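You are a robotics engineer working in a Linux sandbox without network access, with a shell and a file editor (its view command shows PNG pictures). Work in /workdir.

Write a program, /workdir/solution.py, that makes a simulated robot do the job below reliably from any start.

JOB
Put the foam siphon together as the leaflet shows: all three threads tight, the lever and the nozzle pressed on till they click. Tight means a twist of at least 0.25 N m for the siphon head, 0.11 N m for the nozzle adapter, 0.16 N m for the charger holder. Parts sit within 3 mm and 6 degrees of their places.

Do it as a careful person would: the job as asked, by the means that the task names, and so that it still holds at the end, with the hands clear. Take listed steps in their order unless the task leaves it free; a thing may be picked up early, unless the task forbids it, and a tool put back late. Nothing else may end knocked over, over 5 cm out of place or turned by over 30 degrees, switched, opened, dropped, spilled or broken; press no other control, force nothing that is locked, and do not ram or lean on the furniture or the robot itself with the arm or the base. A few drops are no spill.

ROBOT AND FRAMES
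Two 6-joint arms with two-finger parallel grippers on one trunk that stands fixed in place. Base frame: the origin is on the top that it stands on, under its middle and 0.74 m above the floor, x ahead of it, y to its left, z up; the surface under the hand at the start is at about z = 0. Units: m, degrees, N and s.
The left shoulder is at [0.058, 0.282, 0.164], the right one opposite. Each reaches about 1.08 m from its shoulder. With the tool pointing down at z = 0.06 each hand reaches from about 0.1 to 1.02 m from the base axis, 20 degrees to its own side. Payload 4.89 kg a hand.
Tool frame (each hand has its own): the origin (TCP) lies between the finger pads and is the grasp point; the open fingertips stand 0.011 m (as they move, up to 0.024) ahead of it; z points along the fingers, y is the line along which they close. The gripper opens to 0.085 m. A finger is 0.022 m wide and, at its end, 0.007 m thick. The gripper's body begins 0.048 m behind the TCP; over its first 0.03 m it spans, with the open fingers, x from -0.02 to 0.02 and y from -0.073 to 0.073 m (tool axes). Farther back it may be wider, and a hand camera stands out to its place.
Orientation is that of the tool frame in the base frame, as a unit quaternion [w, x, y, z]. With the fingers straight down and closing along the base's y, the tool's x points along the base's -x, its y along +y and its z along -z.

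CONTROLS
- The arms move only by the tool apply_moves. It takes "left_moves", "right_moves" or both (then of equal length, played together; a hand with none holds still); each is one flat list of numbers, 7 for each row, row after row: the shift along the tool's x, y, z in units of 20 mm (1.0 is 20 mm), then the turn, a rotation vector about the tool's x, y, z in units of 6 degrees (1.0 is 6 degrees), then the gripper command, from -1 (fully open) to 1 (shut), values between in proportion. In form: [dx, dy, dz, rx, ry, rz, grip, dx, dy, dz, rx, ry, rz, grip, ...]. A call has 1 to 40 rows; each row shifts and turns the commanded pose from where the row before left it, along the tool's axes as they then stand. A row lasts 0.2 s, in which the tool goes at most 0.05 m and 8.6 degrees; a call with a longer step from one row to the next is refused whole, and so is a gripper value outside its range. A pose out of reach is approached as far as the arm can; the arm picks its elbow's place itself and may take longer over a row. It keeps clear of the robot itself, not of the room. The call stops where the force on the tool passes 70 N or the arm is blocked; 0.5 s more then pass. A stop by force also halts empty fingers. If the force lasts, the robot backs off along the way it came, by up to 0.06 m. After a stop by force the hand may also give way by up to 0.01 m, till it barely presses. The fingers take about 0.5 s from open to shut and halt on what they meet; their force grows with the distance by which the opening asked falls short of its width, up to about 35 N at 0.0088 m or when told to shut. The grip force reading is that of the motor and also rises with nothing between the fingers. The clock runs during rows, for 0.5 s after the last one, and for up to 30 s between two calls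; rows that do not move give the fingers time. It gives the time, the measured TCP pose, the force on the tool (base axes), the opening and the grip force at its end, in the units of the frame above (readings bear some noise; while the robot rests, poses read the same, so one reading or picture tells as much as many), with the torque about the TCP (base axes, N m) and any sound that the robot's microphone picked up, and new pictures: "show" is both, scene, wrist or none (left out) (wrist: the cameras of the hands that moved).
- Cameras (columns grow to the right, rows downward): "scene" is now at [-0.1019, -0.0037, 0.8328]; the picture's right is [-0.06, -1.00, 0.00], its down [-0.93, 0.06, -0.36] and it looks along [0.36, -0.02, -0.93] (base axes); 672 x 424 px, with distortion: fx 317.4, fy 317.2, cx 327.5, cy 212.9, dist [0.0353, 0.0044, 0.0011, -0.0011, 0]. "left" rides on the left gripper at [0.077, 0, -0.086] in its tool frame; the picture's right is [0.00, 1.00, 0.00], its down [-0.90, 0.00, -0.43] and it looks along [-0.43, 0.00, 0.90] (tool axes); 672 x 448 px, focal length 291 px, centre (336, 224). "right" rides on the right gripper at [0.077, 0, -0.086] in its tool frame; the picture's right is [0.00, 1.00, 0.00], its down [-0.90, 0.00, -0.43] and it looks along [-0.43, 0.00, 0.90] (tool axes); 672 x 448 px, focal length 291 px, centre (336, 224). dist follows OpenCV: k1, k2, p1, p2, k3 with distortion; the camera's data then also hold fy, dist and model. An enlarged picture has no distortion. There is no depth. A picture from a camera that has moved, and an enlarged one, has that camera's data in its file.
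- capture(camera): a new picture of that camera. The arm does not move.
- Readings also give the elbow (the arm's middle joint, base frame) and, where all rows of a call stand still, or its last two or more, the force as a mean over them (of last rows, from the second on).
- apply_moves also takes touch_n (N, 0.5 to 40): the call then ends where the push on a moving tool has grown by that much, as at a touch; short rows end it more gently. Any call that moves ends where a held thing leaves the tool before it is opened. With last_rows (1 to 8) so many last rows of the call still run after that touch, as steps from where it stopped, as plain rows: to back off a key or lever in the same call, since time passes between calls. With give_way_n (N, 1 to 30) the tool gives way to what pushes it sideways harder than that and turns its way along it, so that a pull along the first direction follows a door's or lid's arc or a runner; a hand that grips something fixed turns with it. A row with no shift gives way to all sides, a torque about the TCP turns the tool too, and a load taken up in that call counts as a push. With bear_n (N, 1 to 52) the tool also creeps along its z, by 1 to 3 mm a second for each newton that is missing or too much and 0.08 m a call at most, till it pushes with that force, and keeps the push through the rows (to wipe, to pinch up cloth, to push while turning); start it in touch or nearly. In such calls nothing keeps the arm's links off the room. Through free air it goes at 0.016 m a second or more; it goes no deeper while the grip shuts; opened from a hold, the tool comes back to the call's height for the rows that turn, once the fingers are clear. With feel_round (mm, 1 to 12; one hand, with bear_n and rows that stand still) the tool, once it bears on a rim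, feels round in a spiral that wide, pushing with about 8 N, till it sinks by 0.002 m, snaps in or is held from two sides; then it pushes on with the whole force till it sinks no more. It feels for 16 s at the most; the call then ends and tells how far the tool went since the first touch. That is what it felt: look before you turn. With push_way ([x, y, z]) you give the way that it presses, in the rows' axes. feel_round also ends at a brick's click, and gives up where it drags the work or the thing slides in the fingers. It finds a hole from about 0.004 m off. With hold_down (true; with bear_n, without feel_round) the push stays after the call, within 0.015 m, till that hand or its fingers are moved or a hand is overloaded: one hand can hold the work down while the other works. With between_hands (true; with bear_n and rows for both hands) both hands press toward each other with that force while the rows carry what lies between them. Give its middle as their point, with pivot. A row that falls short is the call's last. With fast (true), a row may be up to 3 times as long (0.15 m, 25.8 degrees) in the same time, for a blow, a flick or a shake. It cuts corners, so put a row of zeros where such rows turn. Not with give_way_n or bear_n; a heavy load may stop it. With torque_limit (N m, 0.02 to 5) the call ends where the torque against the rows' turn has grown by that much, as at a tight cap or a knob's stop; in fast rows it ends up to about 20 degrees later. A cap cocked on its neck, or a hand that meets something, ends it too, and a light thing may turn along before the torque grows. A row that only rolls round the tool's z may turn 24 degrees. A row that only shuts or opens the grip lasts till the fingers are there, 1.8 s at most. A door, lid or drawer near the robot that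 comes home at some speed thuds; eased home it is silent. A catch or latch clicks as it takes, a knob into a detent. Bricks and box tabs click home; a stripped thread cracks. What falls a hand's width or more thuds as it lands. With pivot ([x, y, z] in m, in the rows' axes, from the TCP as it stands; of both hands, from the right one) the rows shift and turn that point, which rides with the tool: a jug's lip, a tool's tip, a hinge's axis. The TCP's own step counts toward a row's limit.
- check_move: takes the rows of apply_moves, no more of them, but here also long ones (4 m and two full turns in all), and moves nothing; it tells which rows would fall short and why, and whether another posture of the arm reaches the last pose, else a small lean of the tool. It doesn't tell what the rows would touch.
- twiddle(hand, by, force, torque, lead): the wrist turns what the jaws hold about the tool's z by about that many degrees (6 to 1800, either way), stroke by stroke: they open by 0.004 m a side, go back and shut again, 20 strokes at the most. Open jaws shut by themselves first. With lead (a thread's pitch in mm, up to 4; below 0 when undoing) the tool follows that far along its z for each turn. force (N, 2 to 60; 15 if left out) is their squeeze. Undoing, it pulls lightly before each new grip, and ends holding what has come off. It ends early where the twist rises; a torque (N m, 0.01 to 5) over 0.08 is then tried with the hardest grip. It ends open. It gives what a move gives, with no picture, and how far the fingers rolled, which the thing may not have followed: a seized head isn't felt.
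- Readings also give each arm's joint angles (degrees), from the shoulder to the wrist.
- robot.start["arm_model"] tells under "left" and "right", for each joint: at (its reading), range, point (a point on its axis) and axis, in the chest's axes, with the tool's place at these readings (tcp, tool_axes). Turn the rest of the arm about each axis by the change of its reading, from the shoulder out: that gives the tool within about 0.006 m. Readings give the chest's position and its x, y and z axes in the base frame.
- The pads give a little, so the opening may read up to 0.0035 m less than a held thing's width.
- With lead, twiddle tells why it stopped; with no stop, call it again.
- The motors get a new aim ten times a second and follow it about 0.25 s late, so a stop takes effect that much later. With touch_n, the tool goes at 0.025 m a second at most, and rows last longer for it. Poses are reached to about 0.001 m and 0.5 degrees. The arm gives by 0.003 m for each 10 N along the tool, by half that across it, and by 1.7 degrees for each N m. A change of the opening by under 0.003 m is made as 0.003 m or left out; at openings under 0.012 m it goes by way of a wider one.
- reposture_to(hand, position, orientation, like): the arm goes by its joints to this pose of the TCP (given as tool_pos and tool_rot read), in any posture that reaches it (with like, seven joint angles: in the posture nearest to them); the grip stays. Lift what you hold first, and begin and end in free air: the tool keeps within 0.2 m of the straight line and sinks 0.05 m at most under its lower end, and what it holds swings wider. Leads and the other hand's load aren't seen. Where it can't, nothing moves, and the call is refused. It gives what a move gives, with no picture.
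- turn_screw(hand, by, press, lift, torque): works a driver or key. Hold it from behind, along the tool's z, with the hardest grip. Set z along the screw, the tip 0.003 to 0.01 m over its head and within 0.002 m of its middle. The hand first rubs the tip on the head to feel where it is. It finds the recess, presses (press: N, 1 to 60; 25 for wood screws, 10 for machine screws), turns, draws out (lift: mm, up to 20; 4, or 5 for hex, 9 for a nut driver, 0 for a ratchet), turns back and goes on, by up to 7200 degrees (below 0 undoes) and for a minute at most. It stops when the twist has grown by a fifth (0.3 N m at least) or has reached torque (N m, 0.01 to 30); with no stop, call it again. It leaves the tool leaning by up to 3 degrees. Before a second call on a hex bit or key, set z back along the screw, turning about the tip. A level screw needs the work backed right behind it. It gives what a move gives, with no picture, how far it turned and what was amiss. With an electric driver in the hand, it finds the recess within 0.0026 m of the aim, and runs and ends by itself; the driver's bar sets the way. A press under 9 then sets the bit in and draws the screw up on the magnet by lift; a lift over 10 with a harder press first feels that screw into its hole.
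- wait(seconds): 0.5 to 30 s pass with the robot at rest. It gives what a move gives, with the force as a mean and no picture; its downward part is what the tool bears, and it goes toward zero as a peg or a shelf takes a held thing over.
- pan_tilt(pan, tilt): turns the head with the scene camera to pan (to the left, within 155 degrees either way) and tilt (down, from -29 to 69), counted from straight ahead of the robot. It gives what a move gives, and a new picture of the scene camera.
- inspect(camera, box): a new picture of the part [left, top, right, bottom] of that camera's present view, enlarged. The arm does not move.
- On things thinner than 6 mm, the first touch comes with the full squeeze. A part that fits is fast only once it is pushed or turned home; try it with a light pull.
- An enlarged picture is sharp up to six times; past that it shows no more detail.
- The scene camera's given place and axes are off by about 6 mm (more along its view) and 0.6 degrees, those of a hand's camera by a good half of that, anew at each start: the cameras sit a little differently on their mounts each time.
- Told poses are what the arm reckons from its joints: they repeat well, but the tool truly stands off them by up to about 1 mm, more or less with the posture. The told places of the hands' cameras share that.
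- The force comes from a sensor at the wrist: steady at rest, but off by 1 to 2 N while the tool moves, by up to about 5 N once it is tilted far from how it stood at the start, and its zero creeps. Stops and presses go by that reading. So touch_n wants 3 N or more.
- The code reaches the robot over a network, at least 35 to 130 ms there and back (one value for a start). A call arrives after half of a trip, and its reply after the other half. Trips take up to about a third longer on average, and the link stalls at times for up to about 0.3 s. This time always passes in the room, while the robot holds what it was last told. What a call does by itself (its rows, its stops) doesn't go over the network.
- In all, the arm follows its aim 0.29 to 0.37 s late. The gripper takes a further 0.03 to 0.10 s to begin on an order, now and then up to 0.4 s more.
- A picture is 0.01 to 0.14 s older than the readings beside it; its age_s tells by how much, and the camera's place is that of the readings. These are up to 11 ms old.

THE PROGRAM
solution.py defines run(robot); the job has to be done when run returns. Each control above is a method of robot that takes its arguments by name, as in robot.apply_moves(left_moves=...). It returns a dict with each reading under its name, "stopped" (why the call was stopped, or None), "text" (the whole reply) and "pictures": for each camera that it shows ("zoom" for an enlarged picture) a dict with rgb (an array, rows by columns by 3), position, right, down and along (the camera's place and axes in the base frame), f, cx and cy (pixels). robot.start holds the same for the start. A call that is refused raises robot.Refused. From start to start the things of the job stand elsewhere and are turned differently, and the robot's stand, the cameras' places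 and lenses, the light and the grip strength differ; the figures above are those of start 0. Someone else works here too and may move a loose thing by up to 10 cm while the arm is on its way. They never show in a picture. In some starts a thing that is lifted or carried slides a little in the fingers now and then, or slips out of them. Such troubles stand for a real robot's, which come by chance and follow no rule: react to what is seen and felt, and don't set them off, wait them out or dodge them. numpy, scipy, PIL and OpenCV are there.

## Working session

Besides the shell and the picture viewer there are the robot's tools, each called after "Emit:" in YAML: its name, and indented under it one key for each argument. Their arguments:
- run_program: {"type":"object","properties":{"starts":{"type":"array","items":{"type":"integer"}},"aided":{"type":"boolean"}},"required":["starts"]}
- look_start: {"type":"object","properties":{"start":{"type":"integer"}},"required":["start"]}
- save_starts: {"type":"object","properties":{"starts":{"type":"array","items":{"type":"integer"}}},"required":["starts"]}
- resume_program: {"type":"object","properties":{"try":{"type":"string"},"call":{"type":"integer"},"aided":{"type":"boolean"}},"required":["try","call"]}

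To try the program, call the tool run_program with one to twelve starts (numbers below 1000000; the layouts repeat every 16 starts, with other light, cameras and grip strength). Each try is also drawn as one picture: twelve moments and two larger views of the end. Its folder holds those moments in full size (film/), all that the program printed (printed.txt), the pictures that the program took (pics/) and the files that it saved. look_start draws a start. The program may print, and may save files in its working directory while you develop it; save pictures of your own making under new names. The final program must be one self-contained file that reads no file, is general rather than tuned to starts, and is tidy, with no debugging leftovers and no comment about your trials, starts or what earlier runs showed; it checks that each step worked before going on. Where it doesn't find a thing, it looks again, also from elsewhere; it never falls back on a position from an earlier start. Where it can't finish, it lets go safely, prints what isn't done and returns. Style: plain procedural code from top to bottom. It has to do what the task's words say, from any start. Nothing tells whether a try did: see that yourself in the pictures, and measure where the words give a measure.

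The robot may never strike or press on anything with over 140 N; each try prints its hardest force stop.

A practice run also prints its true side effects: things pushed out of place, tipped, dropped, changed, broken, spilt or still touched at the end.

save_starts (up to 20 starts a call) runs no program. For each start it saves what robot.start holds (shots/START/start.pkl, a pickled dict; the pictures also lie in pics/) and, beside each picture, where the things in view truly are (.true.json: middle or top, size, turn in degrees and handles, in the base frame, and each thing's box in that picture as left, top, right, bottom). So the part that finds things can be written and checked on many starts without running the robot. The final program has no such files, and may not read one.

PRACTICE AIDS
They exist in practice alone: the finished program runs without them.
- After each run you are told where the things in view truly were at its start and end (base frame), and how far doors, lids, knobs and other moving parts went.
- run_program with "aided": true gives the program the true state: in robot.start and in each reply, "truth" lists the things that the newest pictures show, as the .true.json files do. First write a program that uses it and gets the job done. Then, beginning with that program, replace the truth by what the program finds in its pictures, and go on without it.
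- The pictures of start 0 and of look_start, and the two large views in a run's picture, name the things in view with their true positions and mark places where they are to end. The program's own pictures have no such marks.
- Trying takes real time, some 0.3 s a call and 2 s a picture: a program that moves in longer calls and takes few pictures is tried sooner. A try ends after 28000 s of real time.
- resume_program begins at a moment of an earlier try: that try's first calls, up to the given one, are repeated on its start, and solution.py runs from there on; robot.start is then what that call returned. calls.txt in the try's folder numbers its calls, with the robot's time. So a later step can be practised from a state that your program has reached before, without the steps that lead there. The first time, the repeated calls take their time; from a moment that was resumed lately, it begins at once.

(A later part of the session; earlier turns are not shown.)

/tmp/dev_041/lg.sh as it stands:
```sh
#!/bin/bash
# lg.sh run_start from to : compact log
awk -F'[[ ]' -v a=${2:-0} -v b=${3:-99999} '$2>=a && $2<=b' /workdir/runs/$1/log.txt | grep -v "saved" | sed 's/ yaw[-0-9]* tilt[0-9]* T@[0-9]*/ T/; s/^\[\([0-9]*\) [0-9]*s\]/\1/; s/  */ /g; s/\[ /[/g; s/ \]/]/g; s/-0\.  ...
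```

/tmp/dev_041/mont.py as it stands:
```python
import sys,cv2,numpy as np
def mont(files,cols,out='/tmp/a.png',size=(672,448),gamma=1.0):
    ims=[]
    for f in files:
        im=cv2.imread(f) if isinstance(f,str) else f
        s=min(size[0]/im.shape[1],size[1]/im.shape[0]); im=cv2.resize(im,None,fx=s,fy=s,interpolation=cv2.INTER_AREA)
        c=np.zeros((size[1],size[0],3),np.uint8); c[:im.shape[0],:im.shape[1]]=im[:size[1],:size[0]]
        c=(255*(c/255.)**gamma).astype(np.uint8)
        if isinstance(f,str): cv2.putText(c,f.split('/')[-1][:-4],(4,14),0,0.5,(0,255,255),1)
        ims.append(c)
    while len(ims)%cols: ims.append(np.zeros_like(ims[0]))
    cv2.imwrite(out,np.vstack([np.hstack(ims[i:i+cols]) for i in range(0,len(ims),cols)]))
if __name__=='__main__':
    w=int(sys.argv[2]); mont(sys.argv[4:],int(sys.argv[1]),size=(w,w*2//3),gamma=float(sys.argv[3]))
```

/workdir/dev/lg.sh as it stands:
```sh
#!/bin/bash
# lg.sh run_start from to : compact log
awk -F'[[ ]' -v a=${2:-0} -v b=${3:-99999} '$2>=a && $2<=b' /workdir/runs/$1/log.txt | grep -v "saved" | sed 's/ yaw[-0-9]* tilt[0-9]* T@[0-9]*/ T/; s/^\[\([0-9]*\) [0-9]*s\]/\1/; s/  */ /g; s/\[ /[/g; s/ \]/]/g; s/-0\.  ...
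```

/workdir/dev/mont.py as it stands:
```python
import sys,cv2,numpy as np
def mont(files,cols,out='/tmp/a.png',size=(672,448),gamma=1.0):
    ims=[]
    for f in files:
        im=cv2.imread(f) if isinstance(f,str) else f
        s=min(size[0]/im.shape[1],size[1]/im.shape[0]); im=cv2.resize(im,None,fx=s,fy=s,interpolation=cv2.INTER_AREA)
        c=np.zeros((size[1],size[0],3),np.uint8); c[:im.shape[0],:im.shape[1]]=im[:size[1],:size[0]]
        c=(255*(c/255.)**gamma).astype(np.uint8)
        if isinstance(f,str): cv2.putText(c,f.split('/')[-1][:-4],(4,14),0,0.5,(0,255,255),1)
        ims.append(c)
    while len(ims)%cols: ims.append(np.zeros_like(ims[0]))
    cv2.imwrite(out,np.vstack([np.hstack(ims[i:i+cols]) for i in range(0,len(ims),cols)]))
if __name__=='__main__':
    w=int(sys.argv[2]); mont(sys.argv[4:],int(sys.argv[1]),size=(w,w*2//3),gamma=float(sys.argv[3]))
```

```bash
cd /workdir; for s in 14 15 16 17 18 19 20 21 24 25 26 27; do echo "== $s"; grep -E "TROUBLE|thud|drag|met |STOP" runs/049_start$s/log.txt | cut -c1-150 | head -14; done
```

```text
== 14
[62 129s] STOP stopped in row 3 (right hand): the held thing left the tool; the commanded pose is now the measured one
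[63 130s] TROUBLE add_part the sieve has left the fingers
[144 362s] TROUBLE add_part the sieve is nowhere to be seen
[223 576s] TROUBLE add_part the sieve is nowhere to be seen
[303 808s] TROUBLE add_part the sieve is nowhere to be seen
[378 1006s] TROUBLE add_part the sieve is nowhere to be seen
[455 1212s] TROUBLE add_part the sieve is nowhere to be seen
[528 1416s] TROUBLE add_part the sieve is nowhere to be seen
[611 1650s] TROUBLE add_part the sieve is nowhere to be seen
[684 1855s] TROUBLE add_part the sieve is nowhere to be seen
[768 2098s] TROUBLE add_part the sieve is nowhere to be seen
== 15
[86 180s] TROUBLE add_part the gasket has left the fingers
[450 906s] TROUBLE take_places no free way for the right arm
[462 930s] TROUBLE take_places no free way for the right arm
[564 1136s] met [ -0.   -0.1 -21.8  -0.1  -0.1  -0.2] [ 60.7  25.7 120.8 128.3 158.9 109.6] [-0.6, -0.7, 1.9] left hand out of reach, approached as fa
[565 1138s] TROUBLE take_places the left hand met something on its way in
[570 1145s] met [ -0.1   0.2 -50.2  -0.2  -0.2  -0.1] [ 60.7  19.2 129.6 156.8 147.9  80.4] [0.0, 0.1, 1.2] left hand out of reach, approached as far 
[571 1147s] TROUBLE take_places the left hand met something on its way in
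== 16
== 17
[434 876s] STOP stopped in row 9 (right hand): the held thing left the tool; the commanded pose is now the measured one
[435 879s] TROUBLE add_part the lever has left the fingers
[538 1125s] STOP stopped in row 4 (right hand): the held thing left the tool; the commanded pose is now the measured one
[539 1126s] TROUBLE add_part the charger has left the fingers
[616 1341s] HEARD thud, thud
[616 1341s] STOP stopped in row 20 (left hand): the held thing left the tool; the commanded pose is now the measured one
[617 1347s] TROUBLE take_places the charger has left the fingers
[617 1347s] TROUBLE add_part the charger has to be fetched again
[726 1618s] HEARD thud
[726 1618s] STOP stopped in row 11 (left hand): the held thing left the tool; the commanded pose is now the measured one
[727 1622s] TROUBLE take_places the holder has left the fingers
[727 1622s] TROUBLE add_part the holder has to be fetched again
[809 1863s] TROUBLE add_part the holder is nowhere to be seen
[883 2069s] TROUBLE add_part the holder is nowhere to be seen
== 18
[560 1184s] TROUBLE add_part the holder caught on a rim
[602 1309s] TROUBLE add_part the holder caught on a rim
[646 1445s] TROUBLE add_part the holder caught on a rim
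[692 1591s] TROUBLE add_part the holder caught on a rim
[736 1727s] TROUBLE add_part the holder caught on a rim
[798 1886s] TROUBLE add_part the holder doesn't sit in its seat
== 19
[567 1235s] TROUBLE add_part the holder is no longer where it was
[576 1272s] TROUBLE add_part the holder is no longer where it was
[586 1310s] TROUBLE add_part the holder is no longer where it was
[636 1456s] TROUBLE add_part the holder caught on a rim
[680 1578s] TROUBLE add_part the holder caught on a rim
== 20
[296 615s] STOP stopped in row 4 (right hand): it sank and bears again, or is held from two sides; the commanded pose is now the measured one
== 21
[424 862s] met [ 0.1 -1.1 -5.5 -0.   0.3  0. ] [ 44.6 -10.9 150.  128.7 101.3 -47.1] [-0.6, -0.1, 0.3] stopped in row 3 (right hand): the force on the
[425 863s] TROUBLE add_part the right hand met something on its way in
[452 925s] TROUBLE add_part no room to work on the lever
[483 1012s] met [ -0.8  -0.  -20.6  -0.2  -0.1  -0.3] [ 61.   24.7 122.8 129.4 159.  109. ] [-0.4, 2.2, -0.2] right hand out of reach, approached as f
[484 1014s] TROUBLE take_places the right hand met something on its way in
[494 1033s] TROUBLE take_places no free way for the right arm
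[506 1061s] TROUBLE take_places no free way for the right arm
[591 1236s] TROUBLE add_part no way to hand the holder over
[629 1330s] met [  0.2  -0.2 -42.9   0.    0.3   0.1] [ 60.1  18.7 131.5 159.4 147.3  79.2] [-0.3, 1.8, 0.8] right hand out of reach, approached as fa
[630 1332s] TROUBLE take_places the right hand met something on its way in
[636 1344s] met [  0.3   0.1 -18.6   0.1  -0.1  -0.1] [ 60.7  25.  122.6 129.2 159.  109.4] [-0.2, 2.4, 0.1] right hand out of reach, approached as fa
[637 1346s] TROUBLE take_places the right hand met something on its way in
[726 1537s] met [  0.1   0.3 -18.7  -0.   -0.    0. ] [ 60.7  25.1 122.7 130.  159.  108.9] [0.0, 2.1, -0.1] right hand out of reach, approached as fa
[727 1538s] TROUBLE take_places the right hand met something on its way in
== 24
[287 598s] STOP stopped in row 4 (right hand): the held thing left the tool; the commanded pose is now the measured one
[288 599s] TROUBLE add_part the adapter has left the fingers
== 25
== 26
== 27
```

```bash
cd /workdir; W=200 dev/lg.sh 049_start18 520 900 | head -90
```

```text
522 hover holder 0.56 [0.1 0.3 -0.2 0 -0.1 0.3] [85.1 -105.7 15.7] T[83 -107 15] yaw-89 tilt90
527 load holder 0.54 0.55 [0 0 0.4 -0.1 -0.5 -0.3] [97 -100.5 74.5] T[95 -102 74] yaw121 tilt90
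531 load holder 0.53 0.6 [-0.3 0 0.8 -0.1 -0.9 -0.4] [374.8 -134.7 125.4] T[375 -134 123] yaw76 tilt144
533 meet holder 0.79 [0.1 1.1 -0.2 2.6 0.2 0.1] [374.8 -134.7 125.3] T[375 -134 123] yaw76 tilt144
539 load holder 0.43 0.58 [0.5 -0.1 -0.6 -0.6 -2.1 0] [375.2 -135.1 124.9] T[375 -133 123] yaw76 tilt144
539 plan holder right 300 True
543 siphon 1 0.56 [-0.1 0.1 0 -0.3 -0.2 0.4] [307.9 14 162.3] T[308 14 162] yaw-25 tilt0
553 siphon 2 0.42 [0 -0.8 1.5 0 -0.1 -0.1] [307.8 13.2 162.3] T[308 13 162] yaw-25 tilt0
554 load holder 0.59 0.59 [0 0 0 0 -0.3 0] [352.9 34 312.7] T[353 34 310] yaw37 tilt178
558 in holder [-0.1 0.4 101.9 0.3 0.1 0.1]
559 felt holder [1.7 2.8 101.8 -0.1 0 -0.6] the right tool went since the first touch: [0.0028, -0.0003, 0.0]
560 TROUBLE add_part the holder caught on a rim
566 laid holder [0.38 -0.22 0]
569 start holder 1
575 close holder [0.7 0.7 0.68 0.32 0.27 0.26 0.22] [378.7 -220.1 30] T[380 -220 30] yaw7 tilt178
575 way left 0 0 30
578 hover holder 0.67 [-0.1 -0.3 0 0 0 0] [378.7 -220.1 30] T[380 -220 30] yaw7 tilt178
583 load holder 0.44 0.46 [1.2 0 -0.9 0.1 -2.5 0] [378.7 -219.8 89.7] T[378 -220 90] yaw7 tilt180
583 plan holder left 240 True
585 siphon 1 0.49 [0.8 -0.2 0 0.1 -0.3 0.2] [308.6 13 162.3] T[308 13 162] yaw-25 tilt0
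595 siphon 2 0.41 [-0.3 0.6 1.3 0.1 -0.4 0.2] [308.4 13.6 162.3] T[308 13 162] yaw-25 tilt0
596 load holder 0.4 0.52 [0.6 -0.1 -0.1 -0.1 -1.9 0] [346.9 -23.8 315.5] T[347 -24 315] yaw-22 tilt180
600 in holder [0.2 0.3 99 -0.3 0.1 0.3]
601 felt holder [-0.6 2.2 98.9 -0.3 -0.1 -0.7] the left tool went since the first touch: [0.0023, -0.0003, 0.0]
602 TROUBLE add_part the holder caught on a rim
609 laid holder [0.38 -0.22 0]
613 start holder 2
619 close holder [0.79 0.79 0.78 0.3 0.28 0.26 0.24] [378.9 -220.4 30] T[379 -221 30] yaw-22 tilt180
619 way left 0 0 30
622 hover holder 0.66 [0.2 -0.1 0 -0.1 0 0] [378.9 -220.4 30] T[379 -221 30] yaw-22 tilt180
627 load holder 0.46 0.47 [1.1 0.1 -0.8 0 -2.5 0] [378.9 -220.8 90.3] T[379 -221 90] yaw-22 tilt180
627 plan holder left 200 True
629 siphon 1 0.58 [-0.2 -0.8 0 0 0.1 -0.6] [308.2 12.8 162.3] T[308 13 162] yaw-25 tilt0
639 siphon 2 0.49 [-0.5 0.1 0.1 -0.2 0.1 0.8] [307.7 13 162.3] T[308 13 162] yaw-24 tilt0
640 load holder 0.55 0.59 [1 0.2 -1.8 0.4 -2.4 0] [282.2 14.1 313.4] T[283 14 313] yaw179 tilt180
644 in holder [-0.5 0.2 99.1 0.1 0 0]
645 felt holder [-0.4 2.6 98.8 0.2 0.3 -0.8] the left tool went since the first touch: [0.0003, -0.0019, 0.0]
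646 TROUBLE add_part the holder caught on a rim
653 laid holder [0.38 -0.22 0]
658 start holder 3
664 close holder [0.77 0.77 0.76 0.31 0.31 0.27 0.24] [380.7 -220.3 30] T[381 -221 30] yaw158 tilt180
664 way left 0 0 30
668 hover holder 0.53 [-1.1 -0.6 0.2 0 -0.1 0] [380.7 -220.3 30] T[381 -221 30] yaw158 tilt180
673 load holder 0.45 0.5 [0.8 0 -1 0 -1.2 0] [379.7 -221.4 89.2] T[381 -221 89] yaw158 tilt180
673 plan holder left 180 True
675 siphon 1 0.51 [0.8 -0.1 0 0.2 -0.3 0] [308.4 12.9 162.3] T[308 13 162] yaw-24 tilt0
685 siphon 2 0.39 [0.8 0.4 0.6 0.2 0 -0.5] [309.2 13.3 162.3] T[309 13 162] yaw-25 tilt0
686 load holder 0.44 0.44 [0.2 -0.1 -0.1 -0.2 -0.5 0] [359.9 8 314] T[358 8 314] yaw-21 tilt180
690 in holder [0.2 0.5 99.2 -0.1 0.2 -0.4]
691 felt holder [0.2 2.5 99 -0.3 0.2 -0.9] the left tool went since the first touch: [-0.0003, -0.0023, 0.0001]
692 TROUBLE add_part the holder caught on a rim
699 laid holder [0.38 -0.22 0]
703 start holder 4
709 close holder [0.76 0.76 0.75 0.27 0.27 0.25 0.23] [378 -220.2 30] T[378 -221 30] yaw-21 tilt180
709 way left 0 0 30
712 hover holder 0.55 [0.6 -1.3 0.2 0.1 0 -0.1] [378 -220.2 30] T[378 -221 30] yaw-21 tilt180
717 load holder 0.48 0.53 [0.6 0.1 -1.2 0 -1.1 0] [378.6 -221.3 90.2] T[378 -221 90] yaw-21 tilt180
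717 plan holder left 200 True
719 siphon 1 0.49 [0.2 -1.3 0 -0.1 -0.3 0.7] [309.4 12 162.3] T[309 13 162] yaw-24 tilt0
729 siphon 2 0.46 [-0.9 1 0.2 0 -0.2 -0.1] [308.5 13 162.3] T[308 13 162] yaw-24 tilt0
730 load holder 0.59 0.58 [-0.2 -0.2 -0.1 -0.5 0.4 0] [347.9 -24.3 314.2] T[347 -23 313] yaw-1 tilt179
734 in holder [-0.8 0.5 99.5 0.2 -0.1 0.3]
735 felt holder [-3 2.1 99.4 0 0.1 -0.5] the left tool went since the first touch: [0.0026, -0.0006, 0.0001]
736 TROUBLE add_part the holder caught on a rim
743 laid holder [0.38 -0.22 0]
747 start holder 5
754 close holder [0.76 0.76 0.76 0.28 0.26 0.24 0.22] [379.3 -217.3 30] T[379 -218 30] yaw-22 tilt180
754 way left 1 15 30
758 hover holder 0.4 [-0.2 -0.6 0 0 0.1 0] [379.3 -217.3 30] T[379 -218 30] yaw-22 tilt180
763 load holder 0.53 0.6 [-0.4 0.2 1.5 0.5 -0.9 0.1] [367.7 -227.2 87.9] T[368 -227 88] yaw-22 tilt180
768 load holder 0.41 0.43 [0.4 -0.2 0.2 -0.3 -0.8 -0.1] [262.8 -120 228.1] T[263 -120 228] yaw37 tilt106
770 meet holder 0.78 [1.7 -0.9 -1.7 -1.6 -1.7 0] [262.8 -120.1 227.9] T[263 -120 228] yaw37 tilt106
776 load holder 0.41 0.71 [-0.6 -0.4 -0.1 -0.2 0.4 -0.1] [262 -117.5 228.1] T[263 -120 228] yaw37 tilt106
776 plan holder right 160 True
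778 siphon 1 0.57 [0.2 -0.4 0 0.2 0 -1.2] [308.7 12.6 162.3] T[308 13 162] yaw-24 tilt0
787 siphon 2 0.42 [-0.2 -0.6 0.1 0.1 0 -0.3] [308.5 12.1 162.3] T[308 13 162] yaw-24 tilt0
788 load holder 0.85 0.84 [0.4 0.2 0.4 0.1 0.1 0.1] [310.9 -26.1 294.8] T[312 -27 296] yaw-178 tilt3
792 in holder [-0.5 -0.2 54.4 0.1 -0.2 -0.2]
798 siphon 2 0.45 [-0.1 0.2 -0.6 0 0.2 1.5] [308.4 12.2 162.3] T[308 13 162] yaw-24 tilt0
798 seat holder [0.56 0.57] [-2.1 1.4 -2.8 1.4 1.7 0] [322.2 6.2 216.3] T[322 6 216] yaw-175 tilt0
798 TROUBLE add_part the holder doesn't sit in its seat
803 start holder 6
809 close holder [0.62] [322.2 6.2 208.5] T[322 6 216] yaw-175 tilt0
809 way left 0 0 30
812 hover holder 0.52 [-0.5 -1.1 0 0 -0.1 0] [322.2 6.2 208.5] T[322 6 216] yaw-175 tilt0
817 load holder 0.41 0.56 [0 0.2 -6.1 0.2 -0.3 0] [321.3 5.4 268] T[322 7 276] yaw-175 tilt0
817 plan holder left 320 True
819 siphon 1 0.41 [-1.9 2.3 0 0 -0.1 -0.6] [306.6 14.5 162.3] T[307 14 162] yaw-25 tilt0
829 siphon 2 0.44 [0.7 -0.7 0.7 0.1 0.2 -0.2] [307.3 13.8 162.3] T[307 14 162] yaw-25 tilt0
830 load holder 0.46 0.46 [-0.8 0.3 0.6 -0.4 0.7 0] [348.2 37.1 312.4] T[347 36 314] yaw-16 tilt0
```

```bash
cd /workdir; W=200 dev/lg.sh 049_start19 545 760 | head -70
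```

```text
545 load charger 0.61 0.62 [0 -0.1 0 -0.1 0.2 0] [203.5 3.4 273.4] T[204 3 273] yaw160 tilt0
549 in charger [0.3 -0.5 33.8 -0.2 -0.1 0.1]
555 siphon 2 0.62 [-0.1 0 -0.2 -0.1 -0.2 -0.4] [179.7 -43.6 162.3] T[179 -44 162] yaw100 tilt0
555 seat charger [0.6 0.6] [0.2 0.3 0.8 0.7 0.4 0] [177.2 -28.8 200.8] T[177 -29 200] yaw160 tilt0
555 start holder 0
564 close holder [0.66 0.65 0.65 0.61 0.61 0.6 0.45] [231.1 96 15.5] T[228 95 15] yaw-78 tilt90
564 way left 1 6 30
567 hover holder 0.33 [0 0.2 0 0 0 0.9] [231.1 96 15.5] T[228 95 15] yaw-78 tilt90
567 TROUBLE add_part the holder is no longer where it was
568 start holder 1
573 close holder [0.66 0.66 0.66 0.66 0.61 0.61 0.37] [230.8 96 15] T[228 95 15] yaw-78 tilt90
573 way left 1 4 30
576 hover holder 0.32 [0.6 -0.4 0 0 0 0.1] [230.8 96 15] T[228 95 15] yaw-78 tilt90
576 TROUBLE add_part the holder is no longer where it was
577 start holder 2
583 close holder [0.66 0.66 0.66 0.65 0.61 0.61 0.6] [231 96 15.5] T[228 95 15] yaw-78 tilt90
583 way left 1 6 30
586 hover holder 0.31 [0 0.5 0 0 0 1.1] [231 96 15.5] T[228 95 15] yaw-78 tilt90
586 TROUBLE add_part the holder is no longer where it was
588 start holder 3
594 close holder [0.72 0.71 0.71 0.7 0.56 0.51 0.42] [230.5 96 15.4] T[228 95 15] yaw-78 tilt90
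594 way left 1 4 30
600 hover holder 0.43 [1 0.1 -0.1 0 0 0.8] [230.5 96 15.4] T[228 95 15] yaw-78 tilt90
605 load holder 0.42 0.51 [-0.3 -0.2 0.1 0 -1.6 0.2] [228.4 95.3 74.8] T[225 94 75] yaw-77 tilt90
610 load holder 0.48 0.61 [-1.2 0.2 1.2 0 -0.4 0.2] [363.2 -28.5 115] T[363 -27 113] yaw83 tilt138
612 meet holder 0.86 [0.2 1.7 -1.4 3.1 -1 0] [362.9 -28.6 113.2] T[363 -27 113] yaw83 tilt138
618 load holder 0.51 0.52 [1.1 0.3 0.3 0.3 -2.3 0] [362.9 -27.5 114] T[363 -27 112] yaw82 tilt138
618 plan holder right 80 True
620 siphon 1 0.55 [0.1 -0.2 0 0.2 0.1 0.6] [179.8 -43.8 162.3] T[179 -44 162] yaw100 tilt0
629 siphon 2 0.4 [-0.6 0.3 -0.4 0.6 0.4 -1.4] [179.2 -43.5 162.3] T[179 -44 162] yaw100 tilt0
630 load holder 0.53 0.57 [0.6 -0.2 -0.1 -0.6 -1.7 0] [184.5 11.1 313.6] T[185 10 311] yaw160 tilt179
634 in holder [-0.2 -0.2 101.2 -0.2 0.2 -0.2]
635 felt holder [-2 -0.7 100.8 -0.1 0 -1.1] the right tool went since the first touch: [0.0, -0.0024, -0.0001]
636 TROUBLE add_part the holder caught on a rim
643 laid holder [0.24 0.12 0]
647 start holder 4
653 close holder [0.79 0.77 0.67 0.27 0.27 0.24 0.24] [240.4 120.2 30] T[240 120 30] yaw169 tilt180
653 way right 0 0 30
656 hover holder 0.63 [0.3 1.1 0 0 0 0] [240.4 120.2 30] T[240 120 30] yaw169 tilt180
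661 load holder 0.39 0.46 [-0.7 -0.1 -1.9 0.1 2.5 0] [240.1 121.4 90.1] T[240 120 90] yaw170 tilt180
661 plan holder right 0 True
663 siphon 1 0.63 [0.3 -0.2 0 0.2 -0.1 0.7] [179.6 -43.7 162.3] T[179 -44 162] yaw99 tilt0
673 siphon 2 0.49 [-0.1 -0.3 0.5 0 0 0.2] [179.5 -44 162.3] T[179 -44 162] yaw100 tilt0
674 load holder 0.4 0.44 [0.1 -0.1 -1.9 0.1 0.6 0] [191 9.1 313.6] T[191 8 314] yaw171 tilt179
678 in holder [0 0.1 98.9 0 0.2 0]
679 felt holder [1 -1.9 98.5 0.2 -0.2 -0.8] the right tool went since the first touch: [0.0001, -0.0024, 0.0001]
680 TROUBLE add_part the holder caught on a rim
688 laid holder [0.24 0.12 0]
692 start holder 5
697 close holder [0.79 0.79 0.78 0.31 0.31 0.3 0.29] [241.1 119.4 30] T[240 119 30] yaw171 tilt179
697 way left 1 15 30
700 hover holder 0.57 [-0.2 -0.6 0 0 0 0] [241.1 119.4 30] T[240 119 30] yaw171 tilt179
705 load holder 0.43 0.53 [-0.8 0 1.9 0.3 -0.3 0.1] [248.7 105.1 87.8] T[248 106 88] yaw171 tilt180
709 load holder 0.46 0.49 [0.4 0.2 0.5 0.1 -0.5 0] [337.7 -188.5 197.8] T[338 -188 197] yaw115 tilt107
711 meet holder 0.85 [-0.4 -0.3 0.4 -0.1 0.3 -0.3] [338 -188.6 197.7] T[338 -188 197] yaw115 tilt107
717 load holder 0.36 0.6 [0 -0.2 0.6 -0.4 2.1 -0.3] [337.5 -188.1 197.5] T[338 -188 197] yaw115 tilt107
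717 plan holder right 60 True
719 siphon 1 0.63 [0.1 -0.5 0 -0.1 -0.1 0.1] [179.5 -44.4 162.3] T[179 -44 162] yaw100 tilt0
728 siphon 2 0.45 [0.1 0.1 0.2 -0.2 -0.1 0] [179.6 -44.3 162.3] T[179 -45 162] yaw100 tilt0
729 load holder 0.38 0.71 [-0.6 0.1 1.6 0.2 -2.1 0.1] [190.2 4.4 294.7] T[191 5 294] yaw-110 tilt3
733 in holder [0.6 0.3 50.4 0.1 -0.2 -0.1]
739 siphon 2 0.62 [0.1 -0.1 0.8 -0.2 -0.1 0] [179.8 -44.4 162.3] T[179 -45 162] yaw100 tilt0
739 seat holder [0.59 0.59] [0.2 -0.6 -1.6 -0.8 -0.1 -0.1] [177.1 -29.6 216.3] T[177 -30 216] yaw-110 tilt0
760 stroke 15 [0.06, 0.0, -0.13] [0.1, -0.9, 0.7] 0.0296 stopped in row 9 (right hand): the torque grew by the amount
```

```bash
cd /workdir; cat dev/show.py; cat dev/lg.sh; python3 dev/show.py 049_start18 575 533 531 554
```

```text
# show.py run call... : draws the noted views with the believed pose
exec(open('/workdir/dev/off.py').read())
def load_views(run):
    V=pickle.load(open(glob.glob(f'runs/{run}*')[0]+'/views.pkl','rb'))
    for *_,vs in V:
        for v in vs: v.rgb=cv2.imdecode(v.rgb,1)
    return V
if __name__=='__main__':
    fake(0); files=[]
    for n,tag,pose,built,mount,vs in load_views(sys.argv[1]):
        if str(n) in sys.argv[2:] or str(tag[0]) in sys.argv[2:]:
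            W.pose,W.mount=pose,mount
            for v in vs:
                im=None
                for name in ([tag[1]] if tag[1] in SHAPES else built): im=draw(v,SHAPES[name],pose[name],0.0012,NOTHING,im=im)
                f=f'/tmp/s/{n}_{tag[0]}_{len(files)}.png'; os.makedirs('/tmp/s',exist_ok=True); cv2.imwrite(f,im); files.append(f)
    os.system(f'python3 dev/mont.py {min(len(files),2 if len(files)<5 else 3)} {640 if len(files)<5 else 440} 1 '+' '.join(files))
#!/bin/bash
# lg.sh run_start from to : compact log
awk -F'[[ ]' -v a=${2:-0} -v b=${3:-99999} '$2>=a && $2<=b' /workdir/runs/$1/log.txt | grep -v "saved" | sed 's/ yaw[-0-9]* tilt[0-9]* T@[0-9]*/ T/; s/^\[\([0-9]*\) [0-9]*s\]/\1/; s/  */ /g; s/\[ /[/g; s/ \]/]/g; s/-0\. /0 /g; s/\. / /g; s/-0\.\]/0]/g; s/\.\]/]/g; s/; the commanded pose.*//' | cut -c1-${W:-160}
```

View /tmp/a.png

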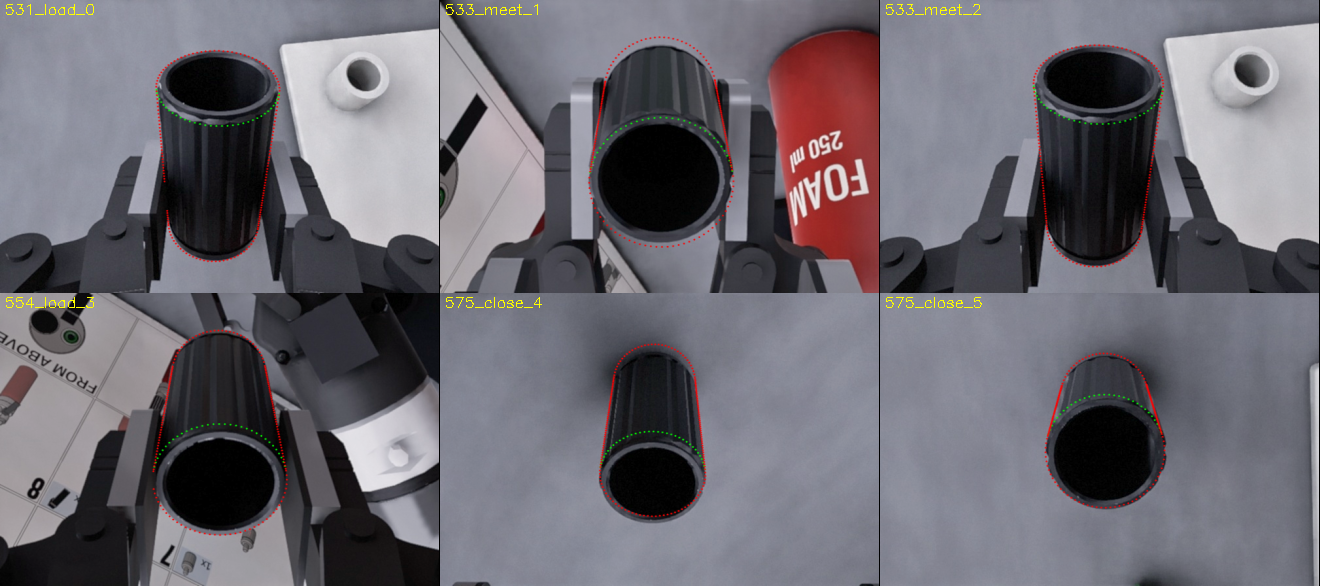

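```bash
cd /workdir; grep -n "close holder" runs/049_start*/log.txt | cut -c1-150 | grep -v "start17"; python3 dev/show.py 049_start18 788 776 519 518 520 517 522
```

```text
runs/049_start15/log.txt:147:[538 1086s] close holder [0.8  0.8  0.65 0.61 0.55 0.39 0.3 ] [ 268.6 -166.5   23. ] yaw-9 tilt90 T@538[ 268 -166   23] y
runs/049_start16/log.txt:127:[487 979s] close holder [0.78 0.78 0.51 0.42 0.32 0.26 0.23] [160.7  53.7  15. ] yaw58 tilt90 T@487[161  53  15] yaw-117 
runs/049_start18/log.txt:137:[519 1074s] close holder [0.65 0.65 0.64 0.64 0.64 0.63 0.63] [  85.1 -105.7   15.7] yaw119 tilt87 T@519[  83 -107   15] 
runs/049_start18/log.txt:153:[575 1237s] close holder [0.7  0.7  0.68 0.32 0.27 0.26 0.22] [ 378.7 -220.1   30. ] yaw-91 tilt0 T@566[ 380 -220   30] y
runs/049_start18/log.txt:166:[619 1370s] close holder [0.79 0.79 0.78 0.3  0.28 0.26 0.24] [ 378.9 -220.4   30. ] yaw0 tilt0 T@619[ 379 -221   30] yaw
runs/049_start18/log.txt:179:[664 1511s] close holder [0.77 0.77 0.76 0.31 0.31 0.27 0.24] [ 380.7 -220.3   30. ] yaw-0 tilt0 T@664[ 381 -221   30] ya
runs/049_start18/log.txt:192:[709 1653s] close holder [0.76 0.76 0.75 0.27 0.27 0.25 0.23] [ 378.  -220.2   30. ] yaw-180 tilt0 T@709[ 378 -221   30] 
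runs/049_start18/log.txt:205:[754 1790s] close holder [0.76 0.76 0.76 0.28 0.26 0.24 0.22] [ 379.3 -217.3   30. ] yaw-0 tilt180 T@754[ 379 -218   30] 
runs/049_start18/log.txt:221:[809 1923s] close holder [0.62] [322.2   6.2 208.5] yaw161 tilt0 T@809[322   6 216] yaw-175 tilt0
runs/049_start19/log.txt:151:[564 1224s] close holder [0.66 0.65 0.65 0.61 0.61 0.6  0.45] [231.1  96.   15.5] yaw104 tilt86 T@564[228  95  15] yaw-78
runs/049_start19/log.txt:156:[573 1261s] close holder [0.66 0.66 0.66 0.66 0.61 0.61 0.37] [230.8  96.   15. ] yaw104 tilt86 T@573[228  95  15] yaw-78
runs/049_start19/log.txt:161:[583 1299s] close holder [0.66 0.66 0.66 0.65 0.61 0.61 0.6 ] [231.   96.   15.5] yaw104 tilt86 T@583[228  95  15] yaw-78
runs/049_start19/log.txt:166:[594 1341s] close holder [0.72 0.71 0.71 0.7  0.56 0.51 0.42] [230.5  96.   15.4] yaw105 tilt86 T@594[228  95  15] yaw-78
runs/049_start19/log.txt:182:[653 1508s] close holder [0.79 0.77 0.67 0.27 0.27 0.24 0.24] [240.4 120.2  30. ] yaw-1 tilt0 T@653[240 120  30] yaw169 t
runs/049_start19/log.txt:195:[697 1633s] close holder [0.79 0.79 0.78 0.31 0.31 0.3  0.29] [241.1 119.4  30. ] yaw0 tilt180 T@688[240 119  30] yaw171 
runs/049_start20/log.txt:129:[478 997s] close holder [0.71 0.71 0.7  0.63 0.62 0.3  0.27] [ 400.7 -170.5   22.9] yaw-143 tilt90 T@478[ 401 -171   23] 
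runs/049_start20/log.txt:134:[498 1053s] close holder [0.76 0.76 0.6  0.37 0.35 0.29 0.26] [ 377.6 -281.8   15. ] yaw-151 tilt90 T@498[ 378 -282   15]
runs/049_start21/log.txt:163:[582 1221s] close holder [0.87 0.87 0.86 0.72 0.68 0.43 0.29] [253.9 -57.8  23.8] yaw99 tilt89 T@582[253 -57  23] yaw99 t
runs/049_start21/log.txt:170:[603 1274s] close holder [0.69 0.69 0.68 0.57 0.57 0.26 0.2 ] [ 344.5 -257.4   15. ] yaw101 tilt90 T@603[ 344 -257   15] 
runs/049_start24/log.txt:138:[528 1140s] close holder [0.75 0.74 0.71 0.61 0.59 0.35 0.24] [ 157.3 -273.    23.9] yaw164 tilt87 T@528[ 157 -273   23] 
runs/049_start25/log.txt:134:[494 1030s] close holder [0.67 0.65 0.65 0.56 0.52 0.31 0.28] [ 295.7 -414.9   15. ] yaw166 tilt90 T@494[ 296 -415   15] 
runs/049_start26/log.txt:135:[528 1125s] close holder [0.66 0.43 0.42 0.41 0.35 0.31 0.26] [110.3  77.6  17. ] yaw7 tilt89 T@528[110  78  15] yaw-83 t
runs/049_start27/log.txt:146:[556 1217s] close holder [0.72 0.68 0.66 0.53 0.52 0.51 0.51] [ 269.  -112.1   23. ] yaw79 tilt90 T@556[ 269 -112   23] y
```

View /tmp/a.png

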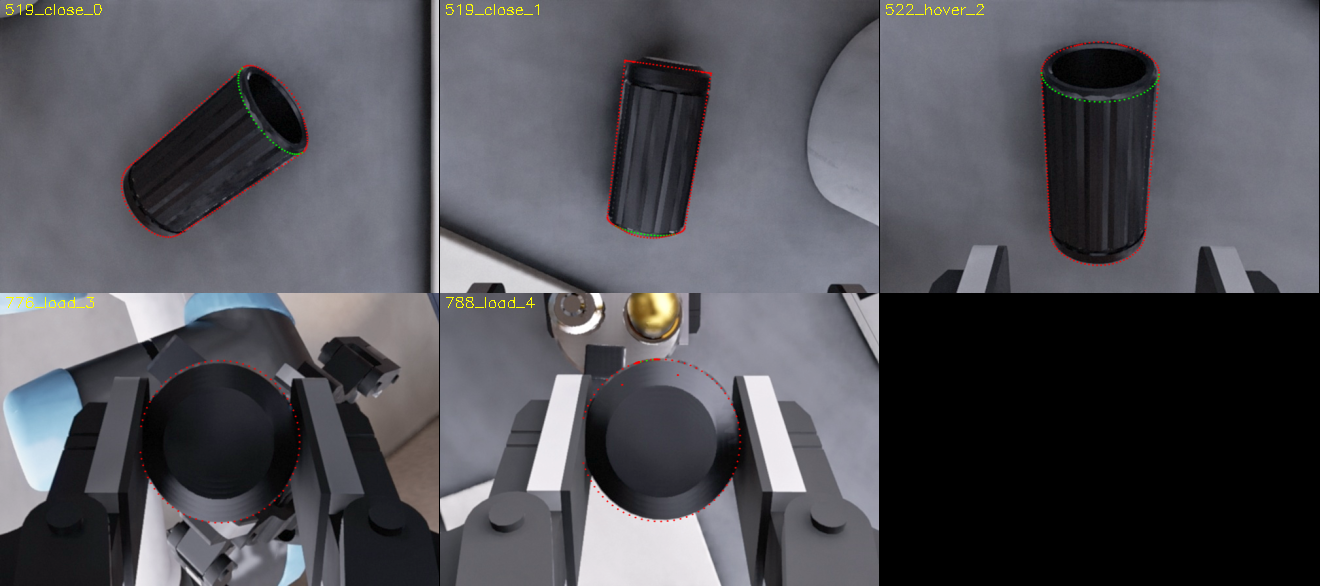

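```bash
cd /workdir; cat dev/off.py | head -60; cat dev/geo.py | head -50; ls runs | tail -50 | tr '\n' ' '
```

```text
import pickle,sys,glob,time,os
os.chdir('/workdir'); sys.path.insert(0,'dev')
from mont import mont
for f in sorted(glob.glob('dev/p[0-9]*.py')): exec(compile(open(f).read(),f,'exec'))
np.set_printoptions(precision=4,suppress=True,linewidth=160)
def fake(start=0):
    s=pickle.load(open(f'shots/{start}/start.pkl','rb')); begin(SimpleNamespace(start=s))
def mkview(h,T,p,opening=0.085):
    W.tool[h]=T; W.opening[h]=opening; return make_view(h,p)
def load_survey(d):
    o,t=pickle.load(open(d+'/out.pkl','rb')); fake()
    return [mkview(h,T,p) for h,T,p in o if h in HANDS],[mkview(h[:-1],T,p) for h,T,p in o if h not in HANDS],t
def draw(view,shape,pose,spacing=0.0007,blockers=None,gamma=0.8,im=None,up=1,col=None):
    if im is None:
        im=(255*(view.rgb[:,:,::-1]/255)**gamma).astype('uint8').copy()
        if up!=1: im=cv2.resize(im,None,fx=up,fy=up,interpolation=cv2.INTER_CUBIC)
    P,T,w=outline(shape,pose,view,spacing,blockers)
    for u,k in zip((project(view,apply(pose,P))+.5)*up-.5,w): cv2.circle(im,tuple((u*16).astype(int)),12,col or ((0,0,255) if k>.6 else (0,255,0)),-1,cv2.LINE_AA,4)
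    return im
def mm(p): return (untwist(p)*[1e3,1e3,1e3,57.3,57.3,57.3]).round(2)
NAMES={'bottle':'siphon bottle','sieve':'infusion sieve','gasket':'head gasket','head':'siphon head','valve':'piston valve','adapter':'nozzle adapter','charger':'gas charger','holder':'charger holder','nozzle':'foam nozzle','lever':'siphon lever','black rack':'sieve rack','white rack':'charger rack','blue rack':'valve rack','leaflet':'siphon leaflet'}
def survey_of(k):
    d=glob.glob(f'runs/00[89]_start{k}')[0]; V,pads,t=pickle.load(open(d+'/out.pkl','rb')); fake(k)
    for v in V:
        W.q=v.q; w=make_view(v.hand,dict(position=v.told[:3,3],right=v.told[:3,0],down=v.told[:3,1],along=v.told[:3,2],rgb=v.rgb,f=v.f,cx=v.middle[0]+.5,cy=v.middle[1]+.5))
        v.tool,v.robot=w.tool,w.robot
    c=f'/tmp/mountc{k}.pkl'
    if not os.path.exists(c):
        for h in HANDS:
            for v in pads[h]: v.tool=np.eye(4)
            print('cal',k,h,round(true_camera(h,pads[h]),2),mm(inverse(W.told_mount[h])@W.mount[h]))
        pickle.dump(W.mount,open(c,'wb'))
    W.mount=pickle.load(open(c,'rb')); W.q={h:PARKED for h in HANDS}; W.tool={h:link_frames(h,PARKED)[-1] for h in HANDS}
    return V,{n:t[v] for n,v in NAMES.items() if v in t}
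def layout(k):
    fake(k); W.pose,W.mount,W.table_colour,t=pickle.load(open(f'dev/cache/layout{k}.pkl','rb'))
    W.q={h:PARKED.copy() for h in HANDS}; W.tool={h:link_frames(h,PARKED)[-1] for h in HANDS}
    return t
exec(open('dev/off.py').read())
def mk(*s): return SimpleNamespace(solids=list(s),size=0.05)
PADS=mk(*[b for s in (1,-1) for b in (block((-11,min(s*42.55,s*43.8),-26.5),(11,max(s*42.55,s*43.8),11)),block((7.5,min(s*43.8,s*48.9),-26.5),(11,max(s*43.8,s*48.9),7.8)))])
def cal(F):
    for f in (F[:2],F[2:]):
        p,s=search(PADS,f[0].tool,f,grid(.001,.008,.008,.008),.001)
        p,a=fit(PADS,p,f,(.005,)*3+(1,)*3,reaches=(.001,.0005,.00025,.00015),spacing=.0005)
        W.mount[f[0].hand]=inverse(f[0].told)@f[0].tool@inverse(p)@f[0].told
        print(round(s,2),round(a,2),mm(W.mount[f[0].hand]))
G={
'bottle':(dict(R=29,z1=116,r2=23,z2=128,rn=22,ri=18.5,c=1.2),lambda p:mk(lathe([(0,0),(p.R-3,0),(p.R,3),(p.R,p.z1),(p.r2,p.z2),(p.rn,p.z2),(p.rn,146),(p.ri+p.c,146),(p.ri,146-p.c),(p.ri,p.z2),(25,p.z1),(25,4),(0,4)]))),
'sieve':(dict(rb=16,z1=24,z2=26,rf=22,rc=15,ri=11.5),lambda p:mk(lathe([(0,0),(p.rb,0),(p.rb,p.z1),(p.rf,p.z1),(p.rf,p.z2),(p.rc,p.z2),(p.rc,36),(p.ri,36),(p.ri,2),(0,2)]))),
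'gasket':(dict(ri=16,R=22,H=5),lambda p:mk(lathe([(p.ri,0),(p.R,0),(p.R,p.H),(p.ri,p.H)]))),
'head':(dict(R=29,H=34,c=1.8,sx=15,sr=11.8,si=10.3,tx=-15.3,tr=7,ti=4.8,th=48,px=-3,py=-20,ph=42,pw=3.2),lambda p:mk(lathe([(23,0),(p.R,0),(p.R,p.H-p.c),(p.R-p.c,p.H),(0,p.H),(0,28),(23,28)]),lathe([(0,p.H),(p.sr,p.H),(p.sr,56),(p.si,56),(p.si,p.H+1),(0,p.H+1)],(p.sx,0,0)),lathe([(0,p.H),(p.tr,p.H),(p.tr,p.th),(p.ti,p.th),(p.ti,p.H+1),(0,p.H+1)],(p.tx,0,0)),block((p.px-max(p.pw,2.8),p.py-max(p.pw,2.8),p.H),(p.px+max(p.pw,2.8),p.py+max(p.pw,2.8),p.ph)))),
'valve':(dict(rs=3.5,z1=14,R=6,c=1.2,c0=.8),lambda p:mk(lathe([(0,0),(p.rs-p.c0,0),(p.rs,p.c0),(p.rs,p.z1),(p.R,p.z1),(p.R,24-p.c),(p.R-p.c,24),(0,24)]))),
'adapter':(dict(ri=7.5,r0=9.5,z0=1,z1=24.5,r2=9,z2=26,rs=4,c=.8),lambda p:mk(lathe([(min(p.ri,8),0),(p.r0,0),(10.5,p.z0),(10.5,p.z1),(p.r2,p.z2),(p.rs,p.z2),(p.rs,36-p.c),(p.rs-p.c,36),(0,36),(0,22),(min(p.ri,8),22)]))),
'charger':(dict(rn=4.2,z1=6,z2=14,R=9,z3=56,r4=6.5,z4=62,r5=2.5),lambda p:mk(lathe([(0,0),(p.rn,0),(p.rn,p.z1),(p.R,p.z2),(p.R,p.z3),(p.r4,p.z4),(p.r5,65),(0,65)]))),
'holder':(dict(ri=12,R=15,z1=56,r2=10),lambda p:mk(lathe([(p.ri,0),(p.R,0),(p.R,p.z1),(p.r2,60),(0,60),(0,54),(p.ri,54)]))),
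'nozzle':(dict(ri=4.5,R=8,z1=30,r2=6,rt=4),lambda p:mk(lathe([(p.ri,0),(p.R,0),(p.R,p.z1),(p.r2,42),(p.rt,42)]))),
'lever':(dict(y0=6.5,y1=6.5,H=16,a=36,L=42.5,t=4.3,bz=13,by=6.5),lambda p:mk(block((-8,-p.y0,0),(8,p.y1,p.H)),block((-8,-p.L,-p.t/2),(8,0,p.t/2),shift(0,-p.by/1e3,p.bz/1e3)@turn('x',p.a)))),
}
NAMES=dict(bottle='siphon bottle',sieve='infusion sieve',gasket='head gasket',head='siphon head',valve='piston valve',adapter='nozzle adapter',charger='gas charger',holder='charger holder',nozzle='foam nozzle',lever='siphon lever')
def build(n,d): return G[n][1](SimpleNamespace(**d))
def score(sh,pose,views,reach,B):
    a=t=0
    for v in views:
        P,T,w=outline(sh,pose,v,.0006,B)
        if len(P)<5: continue
        u,n=pixels_and_normals(v,pose,P,T); win=reach*v.f/np.linalg.norm(camera_of(v)[:3,3]-pose[:3,3])
        o,c=find_edges(v,u,n,2*win); a+=(w*c/(1+(o/win)**2)).sum(); t+=w.sum()
    return a/t
def tune(n,d,pose,views,B,spread=(.003,)*3+(2,2,20)):
    for step,reach in ((1,.0006),(.5,.0004),(.4,.0003),(.2,.0002),(.1,.00015)):
        pose,a=fit(build(n,d),pose,views,spread,reaches=(reach*2,reach*1.5),blockers=B,spacing=.0006)
        best=score(build(n,d),pose,views,reach,B)
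        for k in d:
            for sg in (1,-1):
                for it in range(4):
                    e=dict(d); e[k]=round(d[k]+sg*step,2); s=score(build(n,e),pose,views,reach,B)
                    if s<=best+1e-4: break
                    d,best=e,s
    return d,pose,best
if __name__=='__main__':
    V,F,truth=load_survey('runs/007_start0'); cal(F)
    o=pickle.load(open('runs/006_start0/out.pkl','rb')); ims=[]; res={}
    use=dict(bottle=(0,1,2,3),sieve=(0,1,2),gasket=(0,1,3),head=(0,1),valve=(0,1,2),adapter=(0,1,2),charger=(1,2,3),holder=(0,1,3),nozzle=(0,1,2),lever=(0,1,3))
    for n in sys.argv[1:] or G:
        h='left' if n in('charger','adapter') else 'right'
        views=[mkview(h,np.eye(4),o[NAMES[n],i][0]) for i in use[n]]
        t=truth[NAMES[n]]; c=np.array(t['centre']); H=t['size'][2]; d=dict(G[n][0]); sh=build(n,d); best=[]
030_start0 031_start0 032_start0 033_start0 034_start0 035_start0 036_start0 037_start0 038_start0 039_start0 040_start0 041_start0 041_start1 041_start2 041_start3 041_start4 041_start5 041_start6 041_start7 042_start7 043_start1 044_start0 044_start1 044_start2 044_start3 044_start4 044_start5 045_start5 046_start10 046_start11 046_start12 046_start13 046_start6 046_start7 046_start8 046_start9 047_start9 048_start9 049_start14 049_start15 049_start16 049_start17 049_start18 049_start19 049_start20 049_start21 049_start24 049_start25 049_start26 049_start27 
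```

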